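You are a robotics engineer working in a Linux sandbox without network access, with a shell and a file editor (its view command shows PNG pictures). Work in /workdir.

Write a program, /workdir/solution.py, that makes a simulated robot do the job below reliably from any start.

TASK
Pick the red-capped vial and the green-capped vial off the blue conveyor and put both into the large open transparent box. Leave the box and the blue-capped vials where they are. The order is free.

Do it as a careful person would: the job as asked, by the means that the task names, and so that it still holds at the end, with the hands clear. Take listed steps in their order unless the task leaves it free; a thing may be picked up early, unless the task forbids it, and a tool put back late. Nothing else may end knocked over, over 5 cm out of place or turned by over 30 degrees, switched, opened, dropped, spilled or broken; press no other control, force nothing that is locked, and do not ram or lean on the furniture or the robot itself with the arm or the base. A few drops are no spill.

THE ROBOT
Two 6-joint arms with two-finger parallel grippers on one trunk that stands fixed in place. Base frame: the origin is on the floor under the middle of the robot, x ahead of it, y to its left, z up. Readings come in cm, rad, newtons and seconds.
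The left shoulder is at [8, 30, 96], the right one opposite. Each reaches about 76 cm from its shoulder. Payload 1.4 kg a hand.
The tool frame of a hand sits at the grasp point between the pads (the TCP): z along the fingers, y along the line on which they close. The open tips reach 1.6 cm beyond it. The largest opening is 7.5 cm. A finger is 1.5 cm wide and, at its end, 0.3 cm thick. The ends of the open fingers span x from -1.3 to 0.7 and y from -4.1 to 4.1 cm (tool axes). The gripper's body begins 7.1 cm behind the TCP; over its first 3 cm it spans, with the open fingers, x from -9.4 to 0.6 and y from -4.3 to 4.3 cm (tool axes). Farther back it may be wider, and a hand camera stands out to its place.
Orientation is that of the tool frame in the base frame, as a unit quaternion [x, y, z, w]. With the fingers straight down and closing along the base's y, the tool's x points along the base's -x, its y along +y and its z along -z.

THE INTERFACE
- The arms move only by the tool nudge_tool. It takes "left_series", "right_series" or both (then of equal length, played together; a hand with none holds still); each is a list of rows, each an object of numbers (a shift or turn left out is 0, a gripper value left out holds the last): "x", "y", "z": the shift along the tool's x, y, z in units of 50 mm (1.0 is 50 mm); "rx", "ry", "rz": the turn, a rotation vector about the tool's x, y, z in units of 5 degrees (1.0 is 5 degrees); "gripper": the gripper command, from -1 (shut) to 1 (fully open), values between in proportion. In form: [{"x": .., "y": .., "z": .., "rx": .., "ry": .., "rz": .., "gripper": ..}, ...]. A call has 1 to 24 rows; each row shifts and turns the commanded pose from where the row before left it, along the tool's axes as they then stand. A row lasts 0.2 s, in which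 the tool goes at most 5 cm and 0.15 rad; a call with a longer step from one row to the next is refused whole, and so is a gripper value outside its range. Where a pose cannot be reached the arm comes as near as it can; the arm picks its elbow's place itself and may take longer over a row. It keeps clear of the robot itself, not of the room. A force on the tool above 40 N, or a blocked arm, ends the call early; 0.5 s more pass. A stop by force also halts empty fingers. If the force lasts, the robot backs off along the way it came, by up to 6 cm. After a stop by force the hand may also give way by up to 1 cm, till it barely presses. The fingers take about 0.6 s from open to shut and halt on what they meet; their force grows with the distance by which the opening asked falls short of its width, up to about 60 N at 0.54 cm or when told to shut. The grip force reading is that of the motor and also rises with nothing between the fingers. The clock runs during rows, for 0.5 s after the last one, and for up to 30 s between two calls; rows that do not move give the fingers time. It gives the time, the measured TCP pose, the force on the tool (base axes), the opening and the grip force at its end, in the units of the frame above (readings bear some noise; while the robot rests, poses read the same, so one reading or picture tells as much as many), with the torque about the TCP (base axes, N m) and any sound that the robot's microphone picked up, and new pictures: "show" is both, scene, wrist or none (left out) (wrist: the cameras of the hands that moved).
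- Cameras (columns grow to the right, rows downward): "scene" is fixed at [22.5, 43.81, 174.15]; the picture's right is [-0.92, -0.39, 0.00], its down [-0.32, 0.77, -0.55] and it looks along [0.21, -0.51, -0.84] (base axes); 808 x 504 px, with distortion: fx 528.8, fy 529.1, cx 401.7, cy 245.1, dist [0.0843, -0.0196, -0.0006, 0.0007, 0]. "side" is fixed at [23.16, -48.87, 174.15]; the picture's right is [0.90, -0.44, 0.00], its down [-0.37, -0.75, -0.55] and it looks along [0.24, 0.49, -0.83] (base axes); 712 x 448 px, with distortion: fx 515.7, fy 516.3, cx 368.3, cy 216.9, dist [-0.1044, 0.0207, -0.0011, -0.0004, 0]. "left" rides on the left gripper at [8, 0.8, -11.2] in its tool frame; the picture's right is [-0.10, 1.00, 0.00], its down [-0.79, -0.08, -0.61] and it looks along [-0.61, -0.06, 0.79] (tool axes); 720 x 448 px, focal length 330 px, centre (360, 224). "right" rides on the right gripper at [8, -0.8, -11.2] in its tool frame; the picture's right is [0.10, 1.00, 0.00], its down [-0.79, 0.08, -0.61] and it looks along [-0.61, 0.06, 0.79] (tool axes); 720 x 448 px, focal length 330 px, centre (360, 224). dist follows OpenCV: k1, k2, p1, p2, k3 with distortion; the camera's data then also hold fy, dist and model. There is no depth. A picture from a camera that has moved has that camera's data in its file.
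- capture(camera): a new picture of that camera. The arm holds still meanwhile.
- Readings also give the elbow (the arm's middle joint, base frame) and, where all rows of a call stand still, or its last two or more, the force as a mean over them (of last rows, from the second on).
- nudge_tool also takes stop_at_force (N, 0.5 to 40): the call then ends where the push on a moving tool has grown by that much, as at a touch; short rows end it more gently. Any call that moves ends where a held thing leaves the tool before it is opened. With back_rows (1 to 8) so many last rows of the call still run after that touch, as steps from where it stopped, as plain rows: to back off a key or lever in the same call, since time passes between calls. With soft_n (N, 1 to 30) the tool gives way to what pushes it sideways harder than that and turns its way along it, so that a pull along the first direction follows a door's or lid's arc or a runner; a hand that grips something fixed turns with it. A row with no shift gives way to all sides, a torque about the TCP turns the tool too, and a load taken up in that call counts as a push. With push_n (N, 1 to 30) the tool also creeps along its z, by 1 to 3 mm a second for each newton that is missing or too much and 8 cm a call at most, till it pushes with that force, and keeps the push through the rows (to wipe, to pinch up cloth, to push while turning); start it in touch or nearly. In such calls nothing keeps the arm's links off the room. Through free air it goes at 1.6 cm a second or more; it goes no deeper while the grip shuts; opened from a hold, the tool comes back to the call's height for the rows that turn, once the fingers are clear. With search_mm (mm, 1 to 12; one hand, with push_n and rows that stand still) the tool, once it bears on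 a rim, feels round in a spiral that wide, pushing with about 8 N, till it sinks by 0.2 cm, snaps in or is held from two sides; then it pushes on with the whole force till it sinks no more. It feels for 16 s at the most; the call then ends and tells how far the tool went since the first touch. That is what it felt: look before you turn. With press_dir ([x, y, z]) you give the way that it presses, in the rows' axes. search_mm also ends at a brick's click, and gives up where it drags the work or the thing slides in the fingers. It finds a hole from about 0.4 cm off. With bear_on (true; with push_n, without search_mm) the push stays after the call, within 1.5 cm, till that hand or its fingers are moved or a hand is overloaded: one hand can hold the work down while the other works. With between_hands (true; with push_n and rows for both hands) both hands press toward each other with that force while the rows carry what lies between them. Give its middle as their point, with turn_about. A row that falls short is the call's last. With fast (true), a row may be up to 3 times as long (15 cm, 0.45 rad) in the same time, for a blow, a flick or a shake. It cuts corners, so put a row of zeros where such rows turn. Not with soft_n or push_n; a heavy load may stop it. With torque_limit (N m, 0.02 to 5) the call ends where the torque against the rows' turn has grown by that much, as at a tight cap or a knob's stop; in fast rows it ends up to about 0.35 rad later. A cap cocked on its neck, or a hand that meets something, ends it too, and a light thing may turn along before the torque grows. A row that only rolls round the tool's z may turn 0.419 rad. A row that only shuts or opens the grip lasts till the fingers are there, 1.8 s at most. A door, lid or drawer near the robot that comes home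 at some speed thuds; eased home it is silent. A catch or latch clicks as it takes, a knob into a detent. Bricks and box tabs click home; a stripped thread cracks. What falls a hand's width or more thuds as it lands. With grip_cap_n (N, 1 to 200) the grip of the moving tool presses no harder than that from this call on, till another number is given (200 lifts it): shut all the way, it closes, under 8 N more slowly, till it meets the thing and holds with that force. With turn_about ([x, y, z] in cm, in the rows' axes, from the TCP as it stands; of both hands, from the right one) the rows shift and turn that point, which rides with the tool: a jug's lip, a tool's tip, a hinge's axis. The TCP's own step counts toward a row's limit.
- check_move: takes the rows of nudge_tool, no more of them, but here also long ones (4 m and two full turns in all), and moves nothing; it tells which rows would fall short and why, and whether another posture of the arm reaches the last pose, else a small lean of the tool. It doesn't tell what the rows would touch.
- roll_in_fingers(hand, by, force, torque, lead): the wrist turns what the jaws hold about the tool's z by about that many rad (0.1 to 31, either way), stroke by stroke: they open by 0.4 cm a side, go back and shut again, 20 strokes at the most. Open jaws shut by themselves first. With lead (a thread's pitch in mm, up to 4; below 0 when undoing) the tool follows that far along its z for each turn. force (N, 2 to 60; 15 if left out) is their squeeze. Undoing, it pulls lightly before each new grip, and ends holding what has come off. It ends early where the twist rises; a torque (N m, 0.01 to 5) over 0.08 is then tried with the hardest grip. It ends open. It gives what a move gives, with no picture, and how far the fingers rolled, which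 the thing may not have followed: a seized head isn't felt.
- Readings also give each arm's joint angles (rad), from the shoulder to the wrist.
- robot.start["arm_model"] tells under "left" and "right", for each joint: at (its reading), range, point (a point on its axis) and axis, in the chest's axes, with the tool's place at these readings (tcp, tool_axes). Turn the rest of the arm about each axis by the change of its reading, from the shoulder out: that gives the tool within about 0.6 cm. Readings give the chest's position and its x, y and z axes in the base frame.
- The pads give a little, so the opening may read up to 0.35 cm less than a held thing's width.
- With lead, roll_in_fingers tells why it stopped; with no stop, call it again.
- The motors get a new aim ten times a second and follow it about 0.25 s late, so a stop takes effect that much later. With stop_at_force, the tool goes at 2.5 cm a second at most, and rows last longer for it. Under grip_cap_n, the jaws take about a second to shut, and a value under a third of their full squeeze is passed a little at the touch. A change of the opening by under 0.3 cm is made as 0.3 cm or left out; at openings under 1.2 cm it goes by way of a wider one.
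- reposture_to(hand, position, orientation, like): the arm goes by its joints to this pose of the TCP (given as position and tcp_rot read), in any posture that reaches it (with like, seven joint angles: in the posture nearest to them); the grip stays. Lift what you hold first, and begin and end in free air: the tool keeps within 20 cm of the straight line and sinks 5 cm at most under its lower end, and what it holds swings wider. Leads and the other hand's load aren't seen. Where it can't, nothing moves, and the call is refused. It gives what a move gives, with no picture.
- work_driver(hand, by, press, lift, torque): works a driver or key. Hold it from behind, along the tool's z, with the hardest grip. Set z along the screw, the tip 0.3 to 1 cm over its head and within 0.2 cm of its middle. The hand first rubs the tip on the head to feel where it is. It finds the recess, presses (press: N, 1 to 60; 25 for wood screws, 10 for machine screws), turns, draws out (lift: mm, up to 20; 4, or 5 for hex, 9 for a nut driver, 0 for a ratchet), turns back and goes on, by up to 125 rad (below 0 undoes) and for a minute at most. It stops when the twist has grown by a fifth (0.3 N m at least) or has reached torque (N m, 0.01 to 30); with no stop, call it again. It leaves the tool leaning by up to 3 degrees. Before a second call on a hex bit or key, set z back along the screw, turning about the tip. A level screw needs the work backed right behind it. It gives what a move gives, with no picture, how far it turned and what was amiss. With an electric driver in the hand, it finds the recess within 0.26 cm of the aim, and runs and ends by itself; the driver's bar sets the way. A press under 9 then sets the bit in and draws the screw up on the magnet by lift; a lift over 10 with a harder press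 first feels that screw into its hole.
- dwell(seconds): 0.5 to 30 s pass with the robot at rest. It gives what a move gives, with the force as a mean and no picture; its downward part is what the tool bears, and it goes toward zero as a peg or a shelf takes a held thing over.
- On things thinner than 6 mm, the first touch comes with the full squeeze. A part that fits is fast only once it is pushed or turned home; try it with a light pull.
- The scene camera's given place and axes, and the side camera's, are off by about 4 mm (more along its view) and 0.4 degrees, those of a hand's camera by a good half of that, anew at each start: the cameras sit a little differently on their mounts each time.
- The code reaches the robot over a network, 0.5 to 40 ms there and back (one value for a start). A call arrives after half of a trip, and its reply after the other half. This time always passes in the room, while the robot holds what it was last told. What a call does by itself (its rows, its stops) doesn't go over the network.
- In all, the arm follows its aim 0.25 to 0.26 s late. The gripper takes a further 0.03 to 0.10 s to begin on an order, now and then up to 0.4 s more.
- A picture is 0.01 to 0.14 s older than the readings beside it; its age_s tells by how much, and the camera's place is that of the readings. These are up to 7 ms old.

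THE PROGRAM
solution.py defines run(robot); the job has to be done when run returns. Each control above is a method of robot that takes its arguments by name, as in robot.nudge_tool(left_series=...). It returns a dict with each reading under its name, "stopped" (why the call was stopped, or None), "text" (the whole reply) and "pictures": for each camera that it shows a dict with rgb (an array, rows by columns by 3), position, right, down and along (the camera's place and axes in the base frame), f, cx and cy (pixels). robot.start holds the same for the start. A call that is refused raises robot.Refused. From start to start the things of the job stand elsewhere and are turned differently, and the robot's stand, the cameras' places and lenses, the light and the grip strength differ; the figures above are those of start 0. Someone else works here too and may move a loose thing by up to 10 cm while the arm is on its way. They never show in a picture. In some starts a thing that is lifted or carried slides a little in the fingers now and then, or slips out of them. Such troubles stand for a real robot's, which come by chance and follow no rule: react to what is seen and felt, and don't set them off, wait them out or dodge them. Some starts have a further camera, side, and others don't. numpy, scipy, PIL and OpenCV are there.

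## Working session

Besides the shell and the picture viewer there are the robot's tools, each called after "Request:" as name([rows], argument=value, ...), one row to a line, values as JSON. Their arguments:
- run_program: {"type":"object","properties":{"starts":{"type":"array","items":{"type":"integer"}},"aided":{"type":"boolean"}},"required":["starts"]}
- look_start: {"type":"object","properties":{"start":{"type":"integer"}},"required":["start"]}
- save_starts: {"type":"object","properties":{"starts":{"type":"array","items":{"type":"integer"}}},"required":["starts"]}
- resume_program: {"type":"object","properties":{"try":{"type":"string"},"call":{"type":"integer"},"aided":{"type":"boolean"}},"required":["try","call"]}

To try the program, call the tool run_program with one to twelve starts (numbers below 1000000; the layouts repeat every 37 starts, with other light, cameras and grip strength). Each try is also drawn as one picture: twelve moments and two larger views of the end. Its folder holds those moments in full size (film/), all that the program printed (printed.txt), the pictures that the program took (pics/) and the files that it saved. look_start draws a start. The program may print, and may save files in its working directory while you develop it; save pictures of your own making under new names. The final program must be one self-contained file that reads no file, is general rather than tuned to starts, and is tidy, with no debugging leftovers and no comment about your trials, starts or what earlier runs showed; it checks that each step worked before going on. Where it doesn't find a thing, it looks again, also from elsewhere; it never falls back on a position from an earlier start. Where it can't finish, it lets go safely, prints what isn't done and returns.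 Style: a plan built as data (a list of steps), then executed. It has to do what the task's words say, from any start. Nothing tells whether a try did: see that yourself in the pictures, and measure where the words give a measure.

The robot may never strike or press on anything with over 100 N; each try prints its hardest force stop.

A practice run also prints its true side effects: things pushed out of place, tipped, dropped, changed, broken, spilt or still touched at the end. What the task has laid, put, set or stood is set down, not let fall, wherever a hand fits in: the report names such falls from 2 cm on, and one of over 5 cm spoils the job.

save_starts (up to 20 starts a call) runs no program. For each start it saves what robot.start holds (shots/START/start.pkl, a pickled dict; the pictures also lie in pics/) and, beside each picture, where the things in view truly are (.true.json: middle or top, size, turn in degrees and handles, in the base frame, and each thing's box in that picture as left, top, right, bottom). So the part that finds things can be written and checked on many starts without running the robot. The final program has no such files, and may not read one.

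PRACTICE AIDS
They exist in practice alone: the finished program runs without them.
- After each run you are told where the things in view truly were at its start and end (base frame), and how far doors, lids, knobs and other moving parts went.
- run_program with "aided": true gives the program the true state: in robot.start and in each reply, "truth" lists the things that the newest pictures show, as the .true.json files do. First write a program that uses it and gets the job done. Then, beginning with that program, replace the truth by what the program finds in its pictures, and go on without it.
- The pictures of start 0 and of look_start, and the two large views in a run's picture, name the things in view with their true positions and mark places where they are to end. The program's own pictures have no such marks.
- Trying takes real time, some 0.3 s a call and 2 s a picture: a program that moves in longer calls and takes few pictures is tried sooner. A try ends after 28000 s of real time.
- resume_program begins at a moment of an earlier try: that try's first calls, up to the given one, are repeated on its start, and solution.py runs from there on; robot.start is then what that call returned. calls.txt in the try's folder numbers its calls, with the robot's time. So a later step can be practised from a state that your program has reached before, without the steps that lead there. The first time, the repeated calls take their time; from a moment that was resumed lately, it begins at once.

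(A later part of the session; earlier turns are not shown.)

Request:
run_program(starts=[283412,580509,698894,450138,172440,798888,799732,238113,63126,321979,149014,799802])

```text
start 283412: the program ran to its end; ended at 184 s after 136 calls; force stops 0; side effects: none; picture: runs/019_start283412/film.png
truly, at the start (base frame, cm): red-capped vial middle [55.2, 7.3, 91.4], turned -116.0 degrees; transparent box top [59.8, -5.3, 89.8], turned 135.0 degrees; green-capped vial middle [68.6, -16.3, 91.2], turned 45.0 degrees; blue-capped vial middle [60.2, 15.3, 91.4], turned -10.0 degrees; blue-capped vial middle [64.3, 18.1, 91.4], turned -109.0 degrees; blue-capped vial middle [64.0, 13.5, 91.4], turned 130.0 degrees; blue-capped vial middle [67.1, 16.2, 91.4], turned -13.0 degrees; transparent box middle [59.8, -5.3, 92.3], turned 135.0 degrees; flip-off cap middle [68.6, -16.3, 93.1], turned 45.0 degrees; blue-capped vial middle [65.3, 10.2, 91.4], turned 64.0 degrees; blue-capped vial middle [69.8, 14.4, 91.4], turned 179.0 degrees; blue-capped vial middle [68.2, 8.0, 91.4], turned -64.0 degrees; blue-capped vial middle [71.2, 11.3, 91.4], turned -147.0 degrees; box of nitrile gloves middle [57.3, -64.3, 89.3], turned 45.0 degrees; blue-capped vial middle [67.3, 2.3, 91.4], turned -149.0 degrees; blue-capped vial middle [71.6, 5.6, 91.4], turned 78.0 degrees
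truly, at the end (base frame, cm): red-capped vial middle [63.0, -6.9, 91.8], turned -117.0 degrees; transparent box top [59.8, -5.3, 89.8], turned 135.0 degrees; green-capped vial middle [60.8, -3.4, 91.6], turned 42.0 degrees; blue-capped vial middle [60.2, 15.3, 91.4], turned -10.0 degrees; blue-capped vial middle [64.3, 18.1, 91.4], turned -109.0 degrees; blue-capped vial middle [64.0, 13.5, 91.4], turned 130.0 degrees; blue-capped vial middle [67.1, 16.2, 91.4], turned -13.0 degrees; blue-capped vial middle [65.3, 10.2, 91.4], turned 64.0 degrees; transparent box middle [59.8, -5.3, 92.3], turned 135.0 degrees; blue-capped vial middle [69.8, 14.4, 91.4], turned 179.0 degrees; flip-off cap middle [60.8, -3.4, 93.5], turned 42.0 degrees; blue-capped vial middle [68.2, 8.0, 91.4], turned -64.0 degrees; blue-capped vial middle [71.2, 11.3, 91.4], turned -147.0 degrees; blue-capped vial middle [67.3, 2.3, 91.4], turned -149.0 degrees; blue-capped vial middle [71.6, 5.6, 91.4], turned 78.0 degrees; box of nitrile gloves middle [57.3, -64.3, 89.3], turned 45.0 degrees
Both vials are in the box.

start 580509: the program ran to its end; ended at 190 s after 131 calls; force stops 0; side effects: none; picture: runs/019_start580509/film.png
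truly, at the start (base frame, cm): red-capped vial middle [47.9, -1.3, 91.4], turned -72.0 degrees; transparent box top [62.5, -6.4, 89.8], turned 128.0 degrees; green-capped vial middle [68.6, -16.3, 91.2], turned 45.0 degrees; blue-capped vial middle [60.2, 15.3, 91.4], turned -10.0 degrees; blue-capped vial middle [64.3, 18.1, 91.4], turned -109.0 degrees; blue-capped vial middle [64.0, 13.5, 91.4], turned 130.0 degrees; blue-capped vial middle [67.1, 16.2, 91.4], turned -13.0 degrees; flip-off cap middle [68.6, -16.3, 93.1], turned 45.0 degrees; blue-capped vial middle [65.3, 10.2, 91.4], turned 64.0 degrees; transparent box middle [62.5, -6.4, 92.3], turned 128.0 degrees; blue-capped vial middle [69.8, 14.4, 91.4], turned 179.0 degrees; blue-capped vial middle [68.2, 8.0, 91.4], turned -64.0 degrees; blue-capped vial middle [71.2, 11.3, 91.4], turned -147.0 degrees; box of nitrile gloves middle [57.3, -64.3, 89.3], turned 45.0 degrees; blue-capped vial middle [67.3, 2.3, 91.4], turned -149.0 degrees; blue-capped vial middle [71.6, 5.6, 91.4], turned 78.0 degrees
truly, at the end (base frame, cm): red-capped vial middle [61.2, -4.6, 91.8], turned -72.0 degrees; transparent box top [62.5, -6.4, 89.8], turned 127.0 degrees; green-capped vial middle [65.2, -6.2, 91.6], turned 32.0 degrees; blue-capped vial middle [60.2, 15.3, 91.4], turned -10.0 degrees; blue-capped vial middle [64.3, 18.1, 91.4], turned -109.0 degrees; blue-capped vial middle [64.0, 13.5, 91.4], turned 130.0 degrees; blue-capped vial middle [67.1, 16.2, 91.4], turned -13.0 degrees; blue-capped vial middle [65.3, 10.2, 91.4], turned 64.0 degrees; transparent box middle [62.5, -6.4, 92.3], turned 127.0 degrees; blue-capped vial middle [69.8, 14.4, 91.4], turned 179.0 degrees; flip-off cap middle [65.2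, -6.2, 93.5], turned 32.0 degrees; blue-capped vial middle [68.2, 8.0, 91.4], turned -64.0 degrees; blue-capped vial middle [71.2, 11.3, 91.4], turned -147.0 degrees; blue-capped vial middle [67.3, 2.3, 91.4], turned -149.0 degrees; box of nitrile gloves middle [57.3, -64.3, 89.3], turned 45.0 degrees; blue-capped vial middle [71.6, 5.6, 91.4], turned 78.0 degrees
Both vials are in the box.

start 698894: the program ran to its end; ended at 186 s after 137 calls; force stops 0; side effects: none; picture: runs/019_start698894/film.png
truly, at the start (base frame, cm): red-capped vial middle [61.9, 2.3, 91.4], turned 147.0 degrees; transparent box top [67.0, -10.0, 89.8], turned 132.0 degrees; green-capped vial middle [72.1, -19.8, 91.2], turned 45.0 degrees; blue-capped vial middle [63.7, 11.7, 91.4], turned -10.0 degrees; blue-capped vial middle [67.9, 14.6, 91.4], turned -109.0 degrees; transparent box middle [67.0, -10.0, 92.3], turned 132.0 degrees; flip-off cap middle [72.1, -19.8, 93.1], turned 45.0 degrees; blue-capped vial middle [67.5, 10.0, 91.4], turned 130.0 degrees; blue-capped vial middle [70.7, 12.7, 91.4], turned -13.0 degrees; blue-capped vial middle [68.8, 6.7, 91.4], turned 64.0 degrees; blue-capped vial middle [73.4, 10.8, 91.4], turned 179.0 degrees; blue-capped vial middle [71.8, 4.5, 91.4], turned -64.0 degrees; blue-capped vial middle [74.8, 7.8, 91.4], turned -147.0 degrees; blue-capped vial middle [70.9, -1.2, 91.4], turned -149.0 degrees; box of nitrile gloves middle [60.8, -67.9, 89.3], turned 45.0 degrees; blue-capped vial middle [73.9, -3.1, 91.4], turned -36.0 degrees
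truly, at the end (base frame, cm): red-capped vial middle [66.8, -8.7, 91.8], turned 141.0 degrees; transparent box top [67.0, -10.0, 89.8], turned 132.0 degrees; green-capped vial middle [71.0, -11.5, 91.6], turned 38.0 degrees; blue-capped vial middle [63.7, 11.7, 91.4], turned -10.0 degrees; blue-capped vial middle [67.9, 14.6, 91.4], turned -109.0 degrees; blue-capped vial middle [67.5, 10.0, 91.4], turned 130.0 degrees; blue-capped vial middle [70.7, 12.7, 91.4], turned -13.0 degrees; transparent box middle [67.0, -10.0, 92.3], turned 132.0 degrees; blue-capped vial middle [68.8, 6.7, 91.4], turned 64.0 degrees; flip-off cap middle [71.0, -11.5, 93.5], turned 38.0 degrees; blue-capped vial middle [73.4, 10.8, 91.4], turned 179.0 degrees; blue-capped vial middle [71.8, 4.5, 91.4], turned -64.0 degrees; blue-capped vial middle [74.8, 7.8, 91.4], turned -147.0 degrees; blue-capped vial middle [70.9, -1.2, 91.4], turned -149.0 degrees; box of nitrile gloves middle [60.8, -67.9, 89.3], turned 45.0 degrees
Both vials are in the box.

start 450138: the program ran to its end; ended at 187 s after 138 calls; force stops 0; side effects: none; picture: runs/019_start450138/film.png
truly, at the start (base frame, cm): red-capped vial middle [45.7, 3.1, 91.4], turned 4.0 degrees; transparent box top [59.0, -2.1, 89.8], turned 139.0 degrees; green-capped vial middle [65.1, -12.7, 91.2], turned 45.0 degrees; blue-capped vial middle [56.7, 18.8, 91.4], turned -10.0 degrees; blue-capped vial middle [60.8, 21.7, 91.4], turned -109.0 degrees; blue-capped vial middle [60.5, 17.1, 91.4], turned 130.0 degrees; blue-capped vial middle [63.6, 19.8, 91.4], turned -13.0 degrees; blue-capped vial middle [61.8, 13.8, 91.4], turned 64.0 degrees; blue-capped vial middle [66.3, 17.9, 91.4],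 turned 179.0 degrees; flip-off cap middle [65.1, -12.7, 93.1], turned 45.0 degrees; blue-capped vial middle [64.7, 11.6, 91.4], turned -64.0 degrees; blue-capped vial middle [67.7, 14.8, 91.4], turned -147.0 degrees; box of nitrile gloves middle [53.7, -60.8, 89.3], turned 45.0 degrees; transparent box middle [59.0, -2.1, 92.3], turned 139.0 degrees; blue-capped vial middle [63.8, 5.9, 91.4], turned -149.0 degrees; blue-capped vial middle [68.1, 9.1, 91.4], turned 78.0 degrees
truly, at the end (base frame, cm): red-capped vial middle [57.2, -0.2, 91.8], turned -9.0 degrees; transparent box top [59.0, -2.1, 89.8], turned 139.0 degrees; green-capped vial middle [61.3, -1.4, 91.6], turned 28.0 degrees; blue-capped vial middle [56.7, 18.8, 91.4], turned -10.0 degrees; blue-capped vial middle [60.8, 21.7, 91.4], turned -109.0 degrees; blue-capped vial middle [60.5, 17.1, 91.4], turned 130.0 degrees; blue-capped vial middle [63.6, 19.8, 91.4], turned -13.0 degrees; blue-capped vial middle [61.8, 13.8, 91.4], turned 64.0 degrees; blue-capped vial middle [66.3, 17.9, 91.4], turned 179.0 degrees; blue-capped vial middle [64.7, 11.6, 91.4], turned -64.0 degrees; blue-capped vial middle [67.7, 14.8, 91.4], turned -147.0 degrees; blue-capped vial middle [63.8, 5.9, 91.4], turned -149.0 degrees; box of nitrile gloves middle [53.7, -60.8, 89.3], turned 45.0 degrees; blue-capped vial middle [68.1, 9.1, 91.4], turned 78.0 degrees; blue-capped vial middle [70.4, 11.7, 91.4], turned -127.0 degrees; transparent box middle [59.0, -2.1, 92.3], turned 139.0 degrees
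Both vials are in the box.

start 172440: the program ran to its end; ended at 197 s after 130 calls; force stops 0; side effects: none; picture: runs/019_start172440/film.png
truly, at the start (base frame, cm): red-capped vial middle [43.4, 11.3, 91.4], turned 25.0 degrees; transparent box top [55.4, -6.4, 89.8], turned -54.0 degrees; green-capped vial middle [61.5, -16.3, 91.2], turned 45.0 degrees; blue-capped vial middle [53.1, 15.3, 91.4], turned -10.0 degrees; blue-capped vial middle [57.3, 18.1, 91.4], turned -109.0 degrees; blue-capped vial middle [56.9, 13.5, 91.4], turned 130.0 degrees; blue-capped vial middle [60.1, 16.2, 91.4], turned -13.0 degrees; flip-off cap middle [61.5, -16.3, 93.1], turned 45.0 degrees; blue-capped vial middle [58.2, 10.2, 91.4], turned 64.0 degrees; blue-capped vial middle [62.8, 14.4, 91.4], turned 179.0 degrees; transparent box middle [55.4, -6.4, 92.3], turned -54.0 degrees; blue-capped vial middle [61.2, 8.0, 91.4], turned -64.0 degrees; blue-capped vial middle [64.1, 11.3, 91.4], turned -147.0 degrees; blue-capped vial middle [60.3, 2.3, 91.4], turned -149.0 degrees; blue-capped vial middle [66.8, 8.1, 91.4], turned -127.0 degrees; blue-capped vial middle [64.5, 5.6, 91.4], turned 78.0 degrees
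truly, at the end (base frame, cm): red-capped vial middle [54.0, -4.1, 91.8], turned 3.0 degrees; transparent box top [55.4, -6.4, 89.8], turned -54.0 degrees; green-capped vial middle [57.0, -7.5, 91.6], turned 15.0 degrees; blue-capped vial middle [53.1, 15.3, 91.4], turned -10.0 degrees; blue-capped vial middle [57.3, 18.1, 91.4], turned -109.0 degrees; blue-capped vial middle [56.9, 13.5, 91.4], turned 130.0 degrees; blue-capped vial middle [60.1, 16.2, 91.4], turned -13.0 degrees; blue-capped vial middle [58.2, 10.2, 91.4], turned 64.0 degrees; blue-capped vial middle [62.8, 14.4, 91.4], turned 179.0 degrees; flip-off cap middle [57.0, -7.5, 93.5], turned 15.0 degrees; blue-capped vial middle [61.2, 8.0, 91.4], turned -64.0 degrees; transparent box middle [55.4, -6.4, 92.3], turned -54.0 degrees; blue-capped vial middle [64.1, 11.3, 91.4], turned -147.0 degrees; blue-capped vial middle [60.3, 2.3, 91.4], turned -149.0 degrees; blue-capped vial middle [64.5, 5.6, 91.4], turned 78.0 degrees; blue-capped vial middle [66.8, 8.1, 91.4], turned -127.0 degrees
Both vials are in the box.

start 798888: the program ran to its end; ended at 239 s after 166 calls; force stops 0; side effects: none; picture: runs/019_start798888/film.png
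truly, at the start (base frame, cm): red-capped vial middle [56.4, 3.7, 91.4], turned 101.0 degrees; transparent box top [65.0, -11.2, 89.8], turned -38.0 degrees; green-capped vial middle [72.1, -19.8, 91.2], turned 45.0 degrees; blue-capped vial middle [63.7, 11.7, 91.4], turned -10.0 degrees; transparent box middle [65.0, -11.2, 92.3], turned -38.0 degrees; blue-capped vial middle [67.9, 14.6, 91.4], turned -109.0 degrees; flip-off cap middle [72.1, -19.8, 93.1], turned 45.0 degrees; blue-capped vial middle [67.5, 10.0, 91.4], turned 130.0 degrees; blue-capped vial middle [70.7, 12.7, 91.4], turned -13.0 degrees; blue-capped vial middle [68.8, 6.7, 91.4], turned 64.0 degrees; blue-capped vial middle [73.4, 10.8, 91.4], turned 179.0 degrees; blue-capped vial middle [71.8, 4.5, 91.4], turned -64.0 degrees; blue-capped vial middle [74.8, 7.8, 91.4], turned -147.0 degrees; blue-capped vial middle [70.9, -1.2, 91.4], turned -149.0 degrees; blue-capped vial middle [73.9, -3.1, 91.4], turned -36.0 degrees; box of nitrile gloves middle [60.8, -67.9, 89.3], turned 45.0 degrees
truly, at the end (base frame, cm): red-capped vial middle [64.4, -7.4, 91.8], turned 94.0 degrees; transparent box top [64.1, -9.7, 89.8], turned -42.0 degrees; green-capped vial middle [68.5, -10.7, 91.6], turned 29.0 degrees; blue-capped vial middle [63.7, 11.7, 91.4], turned -10.0 degrees; blue-capped vial middle [67.9, 14.6, 91.4], turned -109.0 degrees; transparent box middle [64.1, -9.7, 92.3], turned -42.0 degrees; blue-capped vial middle [67.5, 10.0, 91.4], turned 130.0 degrees; flip-off cap middle [68.5, -10.7, 93.5], turned 29.0 degrees; blue-capped vial middle [70.7, 12.7, 91.4], turned -13.0 degrees; blue-capped vial middle [68.8, 6.7, 91.4], turned 64.0 degrees; blue-capped vial middle [73.4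, 10.8, 91.4], turned 179.0 degrees; blue-capped vial middle [71.8, 4.5, 91.4], turned -64.0 degrees; blue-capped vial middle [74.8, 7.8, 91.4], turned -147.0 degrees; blue-capped vial middle [70.9, -1.2, 91.4], turned -149.0 degrees; blue-capped vial middle [73.9, -3.1, 91.4], turned -36.0 degrees; blue-capped vial middle [76.6, -5.5, 91.4], turned 105.0 degrees
Setback: the fingers did not get round the green vial.
Both vials are in the box.

start 799732: the program ran to its end; ended at 190 s after 137 calls; force stops 0; side effects: none; picture: runs/019_start799732/film.png
truly, at the start (base frame, cm): red-capped vial middle [46.1, 0.1, 91.4], turned 42.0 degrees; transparent box top [59.8, -5.3, 89.8], turned 135.0 degrees; green-capped vial middle [68.6, -16.3, 91.2], turned 45.0 degrees; blue-capped vial middle [60.2, 15.3, 91.4], turned -10.0 degrees; blue-capped vial middle [64.3, 18.1, 91.4], turned -109.0 degrees; blue-capped vial middle [64.0, 13.5, 91.4], turned 130.0 degrees; blue-capped vial middle [67.1, 16.2, 91.4], turned -13.0 degrees; transparent box middle [59.8, -5.3, 92.3], turned 135.0 degrees; blue-capped vial middle [65.3, 10.2, 91.4], turned 64.0 degrees; flip-off cap middle [68.6, -16.3, 93.1], turned 45.0 degrees; blue-capped vial middle [69.8, 14.4, 91.4], turned 179.0 degrees; blue-capped vial middle [68.2, 8.0, 91.4], turned -64.0 degrees; blue-capped vial middle [71.2, 11.3, 91.4], turned -147.0 degrees; box of nitrile gloves middle [57.3, -64.3, 89.3], turned 45.0 degrees; blue-capped vial middle [67.3, 2.3, 91.4], turned -149.0 degrees; blue-capped vial middle [71.6, 5.6, 91.4], turned 78.0 degrees
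truly, at the end (base frame, cm): red-capped vial middle [57.1, -4.4, 91.8], turned 42.0 degrees; transparent box top [59.8, -5.3, 89.8], turned 135.0 degrees; green-capped vial middle [61.5, -4.2, 91.6], turned 44.0 degrees; blue-capped vial middle [60.2, 15.3, 91.4], turned -10.0 degrees; blue-capped vial middle [64.3, 18.1, 91.4], turned -109.0 degrees; blue-capped vial middle [64.0, 13.5, 91.4], turned 130.0 degrees; blue-capped vial middle [67.1, 16.2, 91.4], turned -13.0 degrees; blue-capped vial middle [65.3, 10.2, 91.4], turned 64.0 degrees; blue-capped vial middle [69.8, 14.4, 91.4], turned 179.0 degrees; transparent box middle [59.8, -5.3, 92.3], turned 135.0 degrees; flip-off cap middle [61.5, -4.2, 93.5], turned 44.0 degrees; blue-capped vial middle [68.2, 8.0, 91.4], turned -64.0 degrees; blue-capped vial middle [71.2, 11.3, 91.4], turned -147.0 degrees; box of nitrile gloves middle [57.3, -64.3, 89.3], turned 45.0 degrees; blue-capped vial middle [67.3, 2.3, 91.4], turned -149.0 degrees; blue-capped vial middle [71.6, 5.6, 91.4], turned 78.0 degrees
Both vials are in the box.

start 238113: the program ran to its end; ended at 192 s after 132 calls; force stops 0; side effects: none; picture: runs/019_start238113/film.png
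truly, at the start (base frame, cm): red-capped vial middle [52.5, 10.0, 91.4], turned 31.0 degrees; transparent box top [61.9, 2.3, 89.8], turned -46.0 degrees; green-capped vial middle [68.6, -9.2, 91.2], turned 45.0 degrees; blue-capped vial middle [60.2, 22.3, 91.4], turned -10.0 degrees; blue-capped vial middle [64.3, 25.2, 91.4], turned -109.0 degrees; blue-capped vial middle [64.0, 20.6, 91.4], turned 130.0 degrees; blue-capped vial middle [67.1, 23.3, 91.4], turned -13.0 degrees; blue-capped vial middle [65.3, 17.3, 91.4], turned 64.0 degrees; blue-capped vial middle [69.8, 21.5, 91.4], turned 179.0 degrees; blue-capped vial middle [68.2, 15.1, 91.4], turned -64.0 degrees; box of nitrile gloves middle [57.3, -57.3, 89.3], turned 45.0 degrees; blue-capped vial middle [71.2, 18.4, 91.4], turned -147.0 degrees; blue-capped vial middle [67.3, 9.4, 91.4], turned -149.0 degrees; transparent box middle [61.9, 2.3, 92.3], turned -46.0 degrees; flip-off cap middle [68.6, -9.2, 93.1], turned 45.0 degrees; blue-capped vial middle [71.6, 12.6, 91.4], turned 78.0 degrees
truly, at the end (base frame, cm): red-capped vial middle [65.4, 1.8, 91.8], turned 28.0 degrees; transparent box top [61.9, 2.3, 89.8], turned -46.0 degrees; green-capped vial middle [61.0, 4.8, 91.6], turned 55.0 degrees; blue-capped vial middle [60.2, 22.3, 91.4], turned -10.0 degrees; blue-capped vial middle [64.3, 25.2, 91.4], turned -109.0 degrees; blue-capped vial middle [64.0, 20.6, 91.4], turned 130.0 degrees; blue-capped vial middle [67.1, 23.3, 91.4], turned -13.0 degrees; blue-capped vial middle [65.3, 17.3, 91.4], turned 64.0 degrees; blue-capped vial middle [69.8, 21.5, 91.4], turned 179.0 degrees; blue-capped vial middle [68.2, 15.1, 91.4], turned -64.0 degrees; flip-off cap middle [61.0, 4.8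, 93.5], turned 55.0 degrees; blue-capped vial middle [71.2, 18.4, 91.4], turned -147.0 degrees; box of nitrile gloves middle [57.3, -57.3, 89.3], turned 45.0 degrees; blue-capped vial middle [67.3, 9.4, 91.4], turned -149.0 degrees; transparent box middle [61.9, 2.3, 92.3], turned -46.0 degrees; blue-capped vial middle [71.6, 12.6, 91.4], turned 78.0 degrees
Both vials are in the box.

start 63126: the program ran to its end; ended at 177 s after 125 calls; force stops 0; side effects: none; picture: runs/019_start63126/film.png
truly, at the start (base frame, cm): red-capped vial middle [54.6, 2.7, 91.4], turned -124.0 degrees; transparent box top [59.8, -12.4, 89.8], turned 135.0 degrees; green-capped vial middle [68.6, -23.3, 91.2], turned 45.0 degrees; transparent box middle [59.8, -12.4, 92.3], turned 135.0 degrees; flip-off cap middle [68.6, -23.3, 93.1], turned 45.0 degrees; blue-capped vial middle [60.2, 8.2, 91.4], turned -10.0 degrees; blue-capped vial middle [64.3, 11.1, 91.4], turned -109.0 degrees; blue-capped vial middle [64.0, 6.5, 91.4], turned 130.0 degrees; blue-capped vial middle [67.1, 9.2, 91.4], turned -13.0 degrees; blue-capped vial middle [65.3, 3.1, 91.4], turned 64.0 degrees; blue-capped vial middle [67.3, -4.8, 91.4], turned -149.0 degrees; blue-capped vial middle [69.8, 7.3, 91.4], turned 179.0 degrees; blue-capped vial middle [70.4, -6.6, 91.4], turned -36.0 degrees; blue-capped vial middle [73.1, -9.0, 91.4], turned 105.0 degrees; blue-capped vial middle [75.4, -11.9, 91.4], turned 169.0 degrees; blue-capped vial middle [71.2, 4.2, 91.4], turned -147.0 degrees
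truly, at the end (base frame, cm): red-capped vial middle [58.6, -9.9, 91.8], turned -128.0 degrees; transparent box top [59.8, -12.4, 89.8], turned 135.0 degrees; green-capped vial middle [62.8, -12.5, 91.6], turned 40.0 degrees; transparent box middle [59.8, -12.4, 92.3], turned 135.0 degrees; flip-off cap middle [62.8, -12.5, 93.5], turned 40.0 degrees; blue-capped vial middle [60.2, 8.2, 91.4], turned -10.0 degrees; blue-capped vial middle [64.3, 11.1, 91.4], turned -109.0 degrees; blue-capped vial middle [64.0, 6.5, 91.4], turned 130.0 degrees; blue-capped vial middle [67.1, 9.2, 91.4], turned -13.0 degrees; blue-capped vial middle [65.3, 3.1, 91.4], turned 64.0 degrees; blue-capped vial middle [69.8, 7.3, 91.4], turned 179.0 degrees; blue-capped vial middle [67.3, -4.8, 91.4], turned -149.0 degrees; blue-capped vial middle [70.4, -6.6, 91.4], turned -36.0 degrees; blue-capped vial middle [73.1, -9.0, 91.4], turned 105.0 degrees; blue-capped vial middle [71.2, 4.2, 91.4], turned -147.0 degrees; blue-capped vial middle [68.2, 1.0, 91.4], turned -64.0 degrees
Both vials are in the box.

start 321979: the program ran to its end; ended at 176 s after 121 calls; force stops 0; side effects: none; picture: runs/019_start321979/film.png
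truly, at the start (base frame, cm): red-capped vial middle [45.9, 5.2, 91.4], turned 59.0 degrees; transparent box top [54.9, -7.6, 89.8], turned -44.0 degrees; green-capped vial middle [61.5, -16.3, 91.2], turned 45.0 degrees; blue-capped vial middle [53.1, 15.3, 91.4], turned -10.0 degrees; blue-capped vial middle [57.3, 18.1, 91.4], turned -109.0 degrees; blue-capped vial middle [56.9, 13.5, 91.4], turned 130.0 degrees; blue-capped vial middle [60.1, 16.2, 91.4], turned -13.0 degrees; flip-off cap middle [61.5, -16.3, 93.1], turned 45.0 degrees; blue-capped vial middle [58.2, 10.2, 91.4], turned 64.0 degrees; transparent box middle [54.9, -7.6, 92.3], turned -44.0 degrees; blue-capped vial middle [62.8, 14.4, 91.4], turned 179.0 degrees; blue-capped vial middle [61.2, 8.0, 91.4], turned -64.0 degrees; blue-capped vial middle [64.1, 11.3, 91.4], turned -147.0 degrees; blue-capped vial middle [60.3, 2.3, 91.4], turned -149.0 degrees; blue-capped vial middle [66.8, 8.1, 91.4], turned -127.0 degrees; blue-capped vial middle [64.5, 5.6, 91.4], turned 78.0 degrees
truly, at the end (base frame, cm): red-capped vial middle [53.2, -5.9, 91.8], turned 43.0 degrees; transparent box top [54.9, -7.6, 89.8], turned -44.0 degrees; green-capped vial middle [58.7, -7.6, 91.6], turned 18.0 degrees; blue-capped vial middle [53.1, 15.3, 91.4], turned -10.0 degrees; blue-capped vial middle [57.3, 18.1, 91.4], turned -109.0 degrees; blue-capped vial middle [56.9, 13.5, 91.4], turned 130.0 degrees; blue-capped vial middle [60.1, 16.2, 91.4], turned -13.0 degrees; blue-capped vial middle [58.2, 10.2, 91.4], turned 64.0 degrees; blue-capped vial middle [62.8, 14.4, 91.4], turned 179.0 degrees; transparent box middle [54.9, -7.6, 92.3], turned -44.0 degrees; blue-capped vial middle [61.2, 8.0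, 91.4], turned -64.0 degrees; blue-capped vial middle [64.1, 11.3, 91.4], turned -147.0 degrees; flip-off cap middle [58.7, -7.6, 93.5], turned 18.0 degrees; blue-capped vial middle [60.3, 2.3, 91.4], turned -149.0 degrees; blue-capped vial middle [66.8, 8.1, 91.4], turned -127.0 degrees; blue-capped vial middle [64.5, 5.6, 91.4], turned 78.0 degrees
Both vials are in the box.

start 149014: the program ran to its end; ended at 188 s after 126 calls; force stops 0; side effects: none; picture: runs/019_start149014/film.png
truly, at the start (base frame, cm): red-capped vial middle [65.2, 9.3, 91.4], turned 133.0 degrees; transparent box top [65.8, -2.8, 89.8], turned -47.0 degrees; green-capped vial middle [72.1, -12.7, 91.2], turned 45.0 degrees; blue-capped vial middle [63.7, 18.8, 91.4], turned -10.0 degrees; blue-capped vial middle [67.9, 21.7, 91.4], turned -109.0 degrees; blue-capped vial middle [67.5, 17.1, 91.4], turned 130.0 degrees; blue-capped vial middle [70.7, 19.8, 91.4], turned -13.0 degrees; blue-capped vial middle [68.8, 13.8, 91.4], turned 64.0 degrees; blue-capped vial middle [73.4, 17.9, 91.4], turned 179.0 degrees; flip-off cap middle [72.1, -12.7, 93.1], turned 45.0 degrees; blue-capped vial middle [71.8, 11.6, 91.4], turned -64.0 degrees; box of nitrile gloves middle [60.8, -60.8, 89.3], turned 45.0 degrees; transparent box middle [65.8, -2.8, 92.3], turned -47.0 degrees; blue-capped vial middle [74.8, 14.8, 91.4], turned -147.0 degrees; blue-capped vial middle [70.9, 5.9, 91.4], turned -149.0 degrees; blue-capped vial middle [75.2, 9.1, 91.4], turned 78.0 degrees
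truly, at the end (base frame, cm): red-capped vial middle [66.3, -2.7, 91.8], turned 173.0 degrees; transparent box top [65.8, -2.7, 89.8], turned -47.0 degrees; green-capped vial middle [64.5, 1.1, 91.6], turned 42.0 degrees; blue-capped vial middle [63.7, 18.8, 91.4], turned -10.0 degrees; blue-capped vial middle [67.9, 21.7, 91.4], turned -109.0 degrees; blue-capped vial middle [67.5, 17.1, 91.4], turned 130.0 degrees; blue-capped vial middle [70.7, 19.8, 91.4], turned -13.0 degrees; blue-capped vial middle [68.8, 13.8, 91.4], turned 64.0 degrees; blue-capped vial middle [73.4, 17.9, 91.4], turned 179.0 degrees; blue-capped vial middle [71.8, 11.6, 91.4], turned -64.0 degrees; flip-off cap middle [64.5, 1.1, 93.5], turned 42.0 degrees; transparent box middle [65.8, -2.7, 92.3], turned -47.0 degrees; blue-capped vial middle [74.8, 14.8, 91.4], turned -147.0 degrees; box of nitrile gloves middle [60.8, -60.8, 89.3], turned 45.0 degrees; blue-capped vial middle [70.9, 5.9, 91.4], turned -149.0 degrees; blue-capped vial middle [75.2, 9.1, 91.4], turned 78.0 degrees
Both vials are in the box.

start 799802: the program ran to its end; ended at 187 s after 129 calls; force stops 0; side effects: none; picture: runs/019_start799802/film.png
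truly, at the start (base frame, cm): red-capped vial middle [54.2, 9.4, 91.4], turned 48.0 degrees; transparent box top [59.8, -5.3, 89.8], turned 135.0 degrees; green-capped vial middle [68.6, -16.3, 91.2], turned 45.0 degrees; blue-capped vial middle [60.2, 15.3, 91.4], turned -10.0 degrees; blue-capped vial middle [64.3, 18.1, 91.4], turned -109.0 degrees; blue-capped vial middle [64.0, 13.5, 91.4], turned 130.0 degrees; blue-capped vial middle [67.1, 16.2, 91.4], turned -13.0 degrees; transparent box middle [59.8, -5.3, 92.3], turned 135.0 degrees; flip-off cap middle [68.6, -16.3, 93.1], turned 45.0 degrees; blue-capped vial middle [65.3, 10.2, 91.4], turned 64.0 degrees; blue-capped vial middle [69.8, 14.4, 91.4], turned 179.0 degrees; blue-capped vial middle [68.2, 8.0, 91.4], turned -64.0 degrees; blue-capped vial middle [71.2, 11.3, 91.4], turned -147.0 degrees; box of nitrile gloves middle [57.3, -64.3, 89.3], turned 45.0 degrees; blue-capped vial middle [67.3, 2.3, 91.4], turned -149.0 degrees; blue-capped vial middle [71.6, 5.6, 91.4], turned 78.0 degrees
truly, at the end (base frame, cm): red-capped vial middle [56.8, -3.5, 91.8], turned 24.0 degrees; transparent box top [59.8, -5.3, 89.8], turned 135.0 degrees; green-capped vial middle [60.2, -4.5, 91.6], turned 44.0 degrees; blue-capped vial middle [60.2, 15.3, 91.4], turned -10.0 degrees; blue-capped vial middle [64.3, 18.1, 91.4], turned -109.0 degrees; blue-capped vial middle [64.0, 13.5, 91.4], turned 130.0 degrees; blue-capped vial middle [67.1, 16.2, 91.4], turned -13.0 degrees; transparent box middle [59.8, -5.3, 92.3], turned 135.0 degrees; blue-capped vial middle [65.3, 10.2, 91.4], turned 64.0 degrees; flip-off cap middle [60.2, -4.5, 93.5], turned 44.0 degrees; blue-capped vial middle [69.8, 14.4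, 91.4], turned 179.0 degrees; blue-capped vial middle [68.2, 8.0, 91.4], turned -64.0 degrees; blue-capped vial middle [71.2, 11.3, 91.4], turned -147.0 degrees; box of nitrile gloves middle [57.3, -64.3, 89.3], turned 45.0 degrees; blue-capped vial middle [67.3, 2.3, 91.4], turned -149.0 degrees; blue-capped vial middle [71.6, 5.6, 91.4], turned 78.0 degrees
Both vials are in the box.
```

View /workdir/runs/019_start798888/film.png

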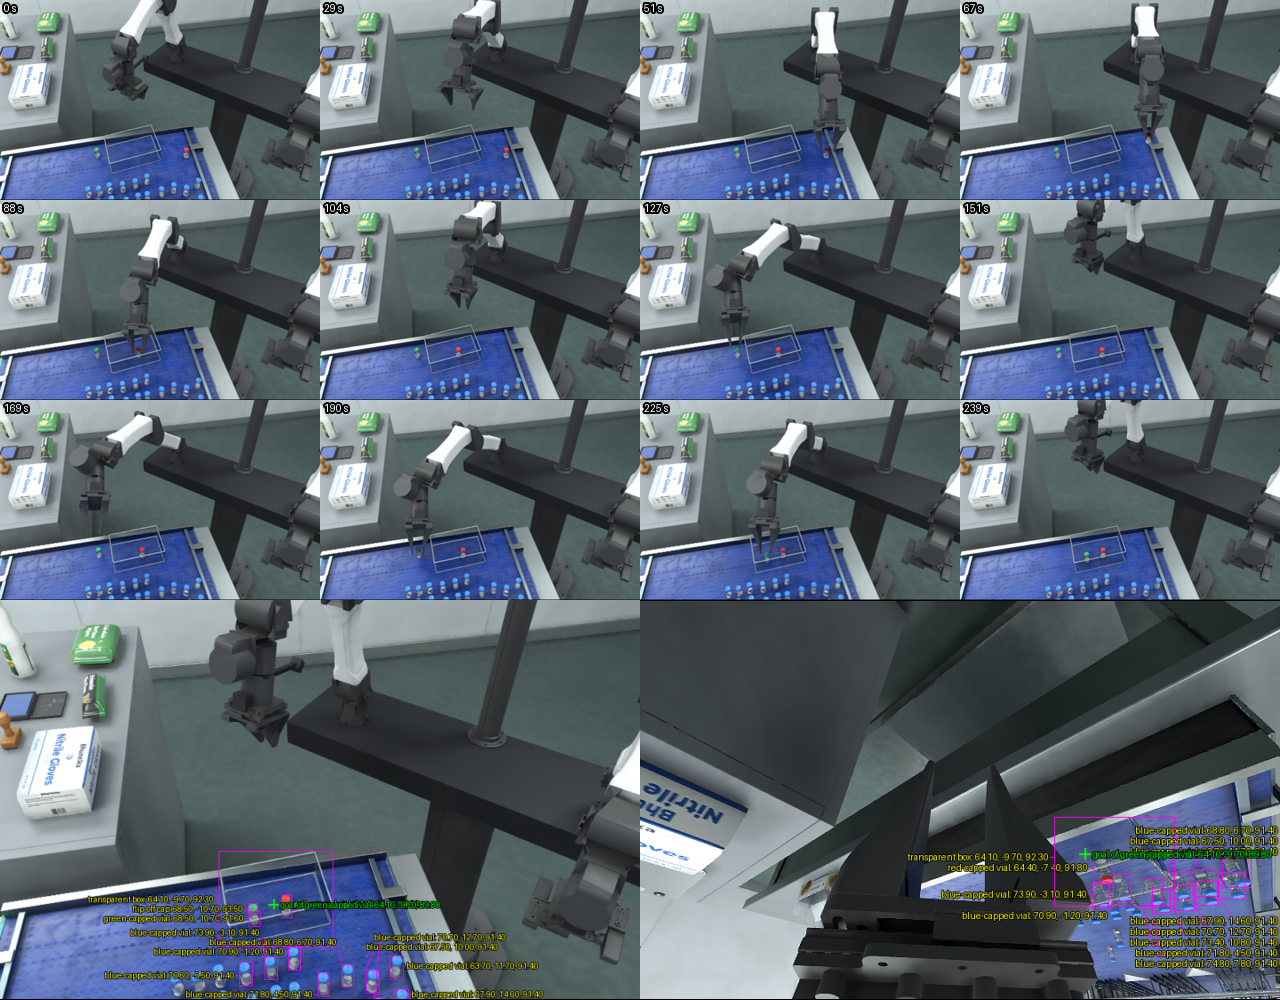

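```bash
cd /workdir; cmp solution.py final_v1.py && cmp solution.py runs/019_start798888/solution.py && echo same; cat runs/01[6-9]_*/printed.txt | sort | uniq -c; for d in runs/01[6-9]_*; do ls $d/pics | grep -c "000_side.png"; done | sort | uniq -c; grep -n "#" solution.py | cut -c1-150
```

```text
same
     37 Both vials are in the box.
      1 Setback: the fingers did not get round the green vial.
     37 1
26:# The equipment.
28:RAIL_Z = 91.0                       # the highest of the conveyor's rails
31:CAP_UP = VIAL_HEIGHT - CAP_HEIGHT / 2       # from a vial's foot to the middle of its cap
35:BOX_EDGES = ((BOX_HALF - 0.15, BELT_Z + 5.43), (BOX_HALF - 0.2, BELT_Z + 0.15))   # its bright outlines
37:SIDE_DOUBT = np.diag([0.8] * 3 + [0.011] * 3) ** 2      # of the side camera's pose against the scene camera's
39:# The hands.
41:PAD_MIDDLE = np.array([-0.1, 0.0, 0.45])    # the point in tool axes that goes on a standing vial
42:PAD_END = np.array([0.0, 0.0, 1.1])         # and the one that goes on a lying vial
44:GRIP_HEIGHT = 2.0                   # above a standing vial's foot, down to which the pads cover it
46:TILTS = np.radians(np.r_[12:44:4, 44:69:2])     # finer where the edge of the reach sets the tilt
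47:LEAST_SLACK = 0.8                   # how far a pose has to be inside the arm's reach
48:ROUGHLY, IN_LINE, EXACTLY = (0.6, 0.5, 0.6), (0.3, 0.13, 0.6), (0.35, 0.13, 0.25)    # ahead, aside, up
50:CARRY_MARGIN = 1.8                  # by which a held vial passes over the box's rim
51:SEARCH_POINTS = ((55, 22), (50, 38), (66, 10), (66, 30), (56, -8))     # ahead, and inward from a hand's home
100:# ---------------------------------------------------------------- pictures
395:# ---------------------------------------------------------------- the map
460:        self.glimpses = np.zeros((0, 3))    # of blue caps that have shown only once
463:        self.last_views = {}        # for each colour, the latest close view that showed its cap
623:# ---------------------------------------------------------------- the arms
696:        self.held = None        # the vial in its fingers, in tool axes
838:# ---------------------------------------------------------------- choosing grips and places
961:            beyond = max(0, *(hand.inward * stance.place[1] - 8 for stance in (grip, down)))   # near the other arm
985:# ---------------------------------------------------------------- the job
994:        self.pick = self.down = None    # the stances for taking a vial and for setting it down
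995:        self.load = None                # the hand and the colour, while a vial is held
997:    # ---- looking
1049:    # ---- the steps
1100:                misses += 1     # the box's rim or a finger can hide the cap for a while
1189:    # ---- the plans: lists of (step, arguments)
```

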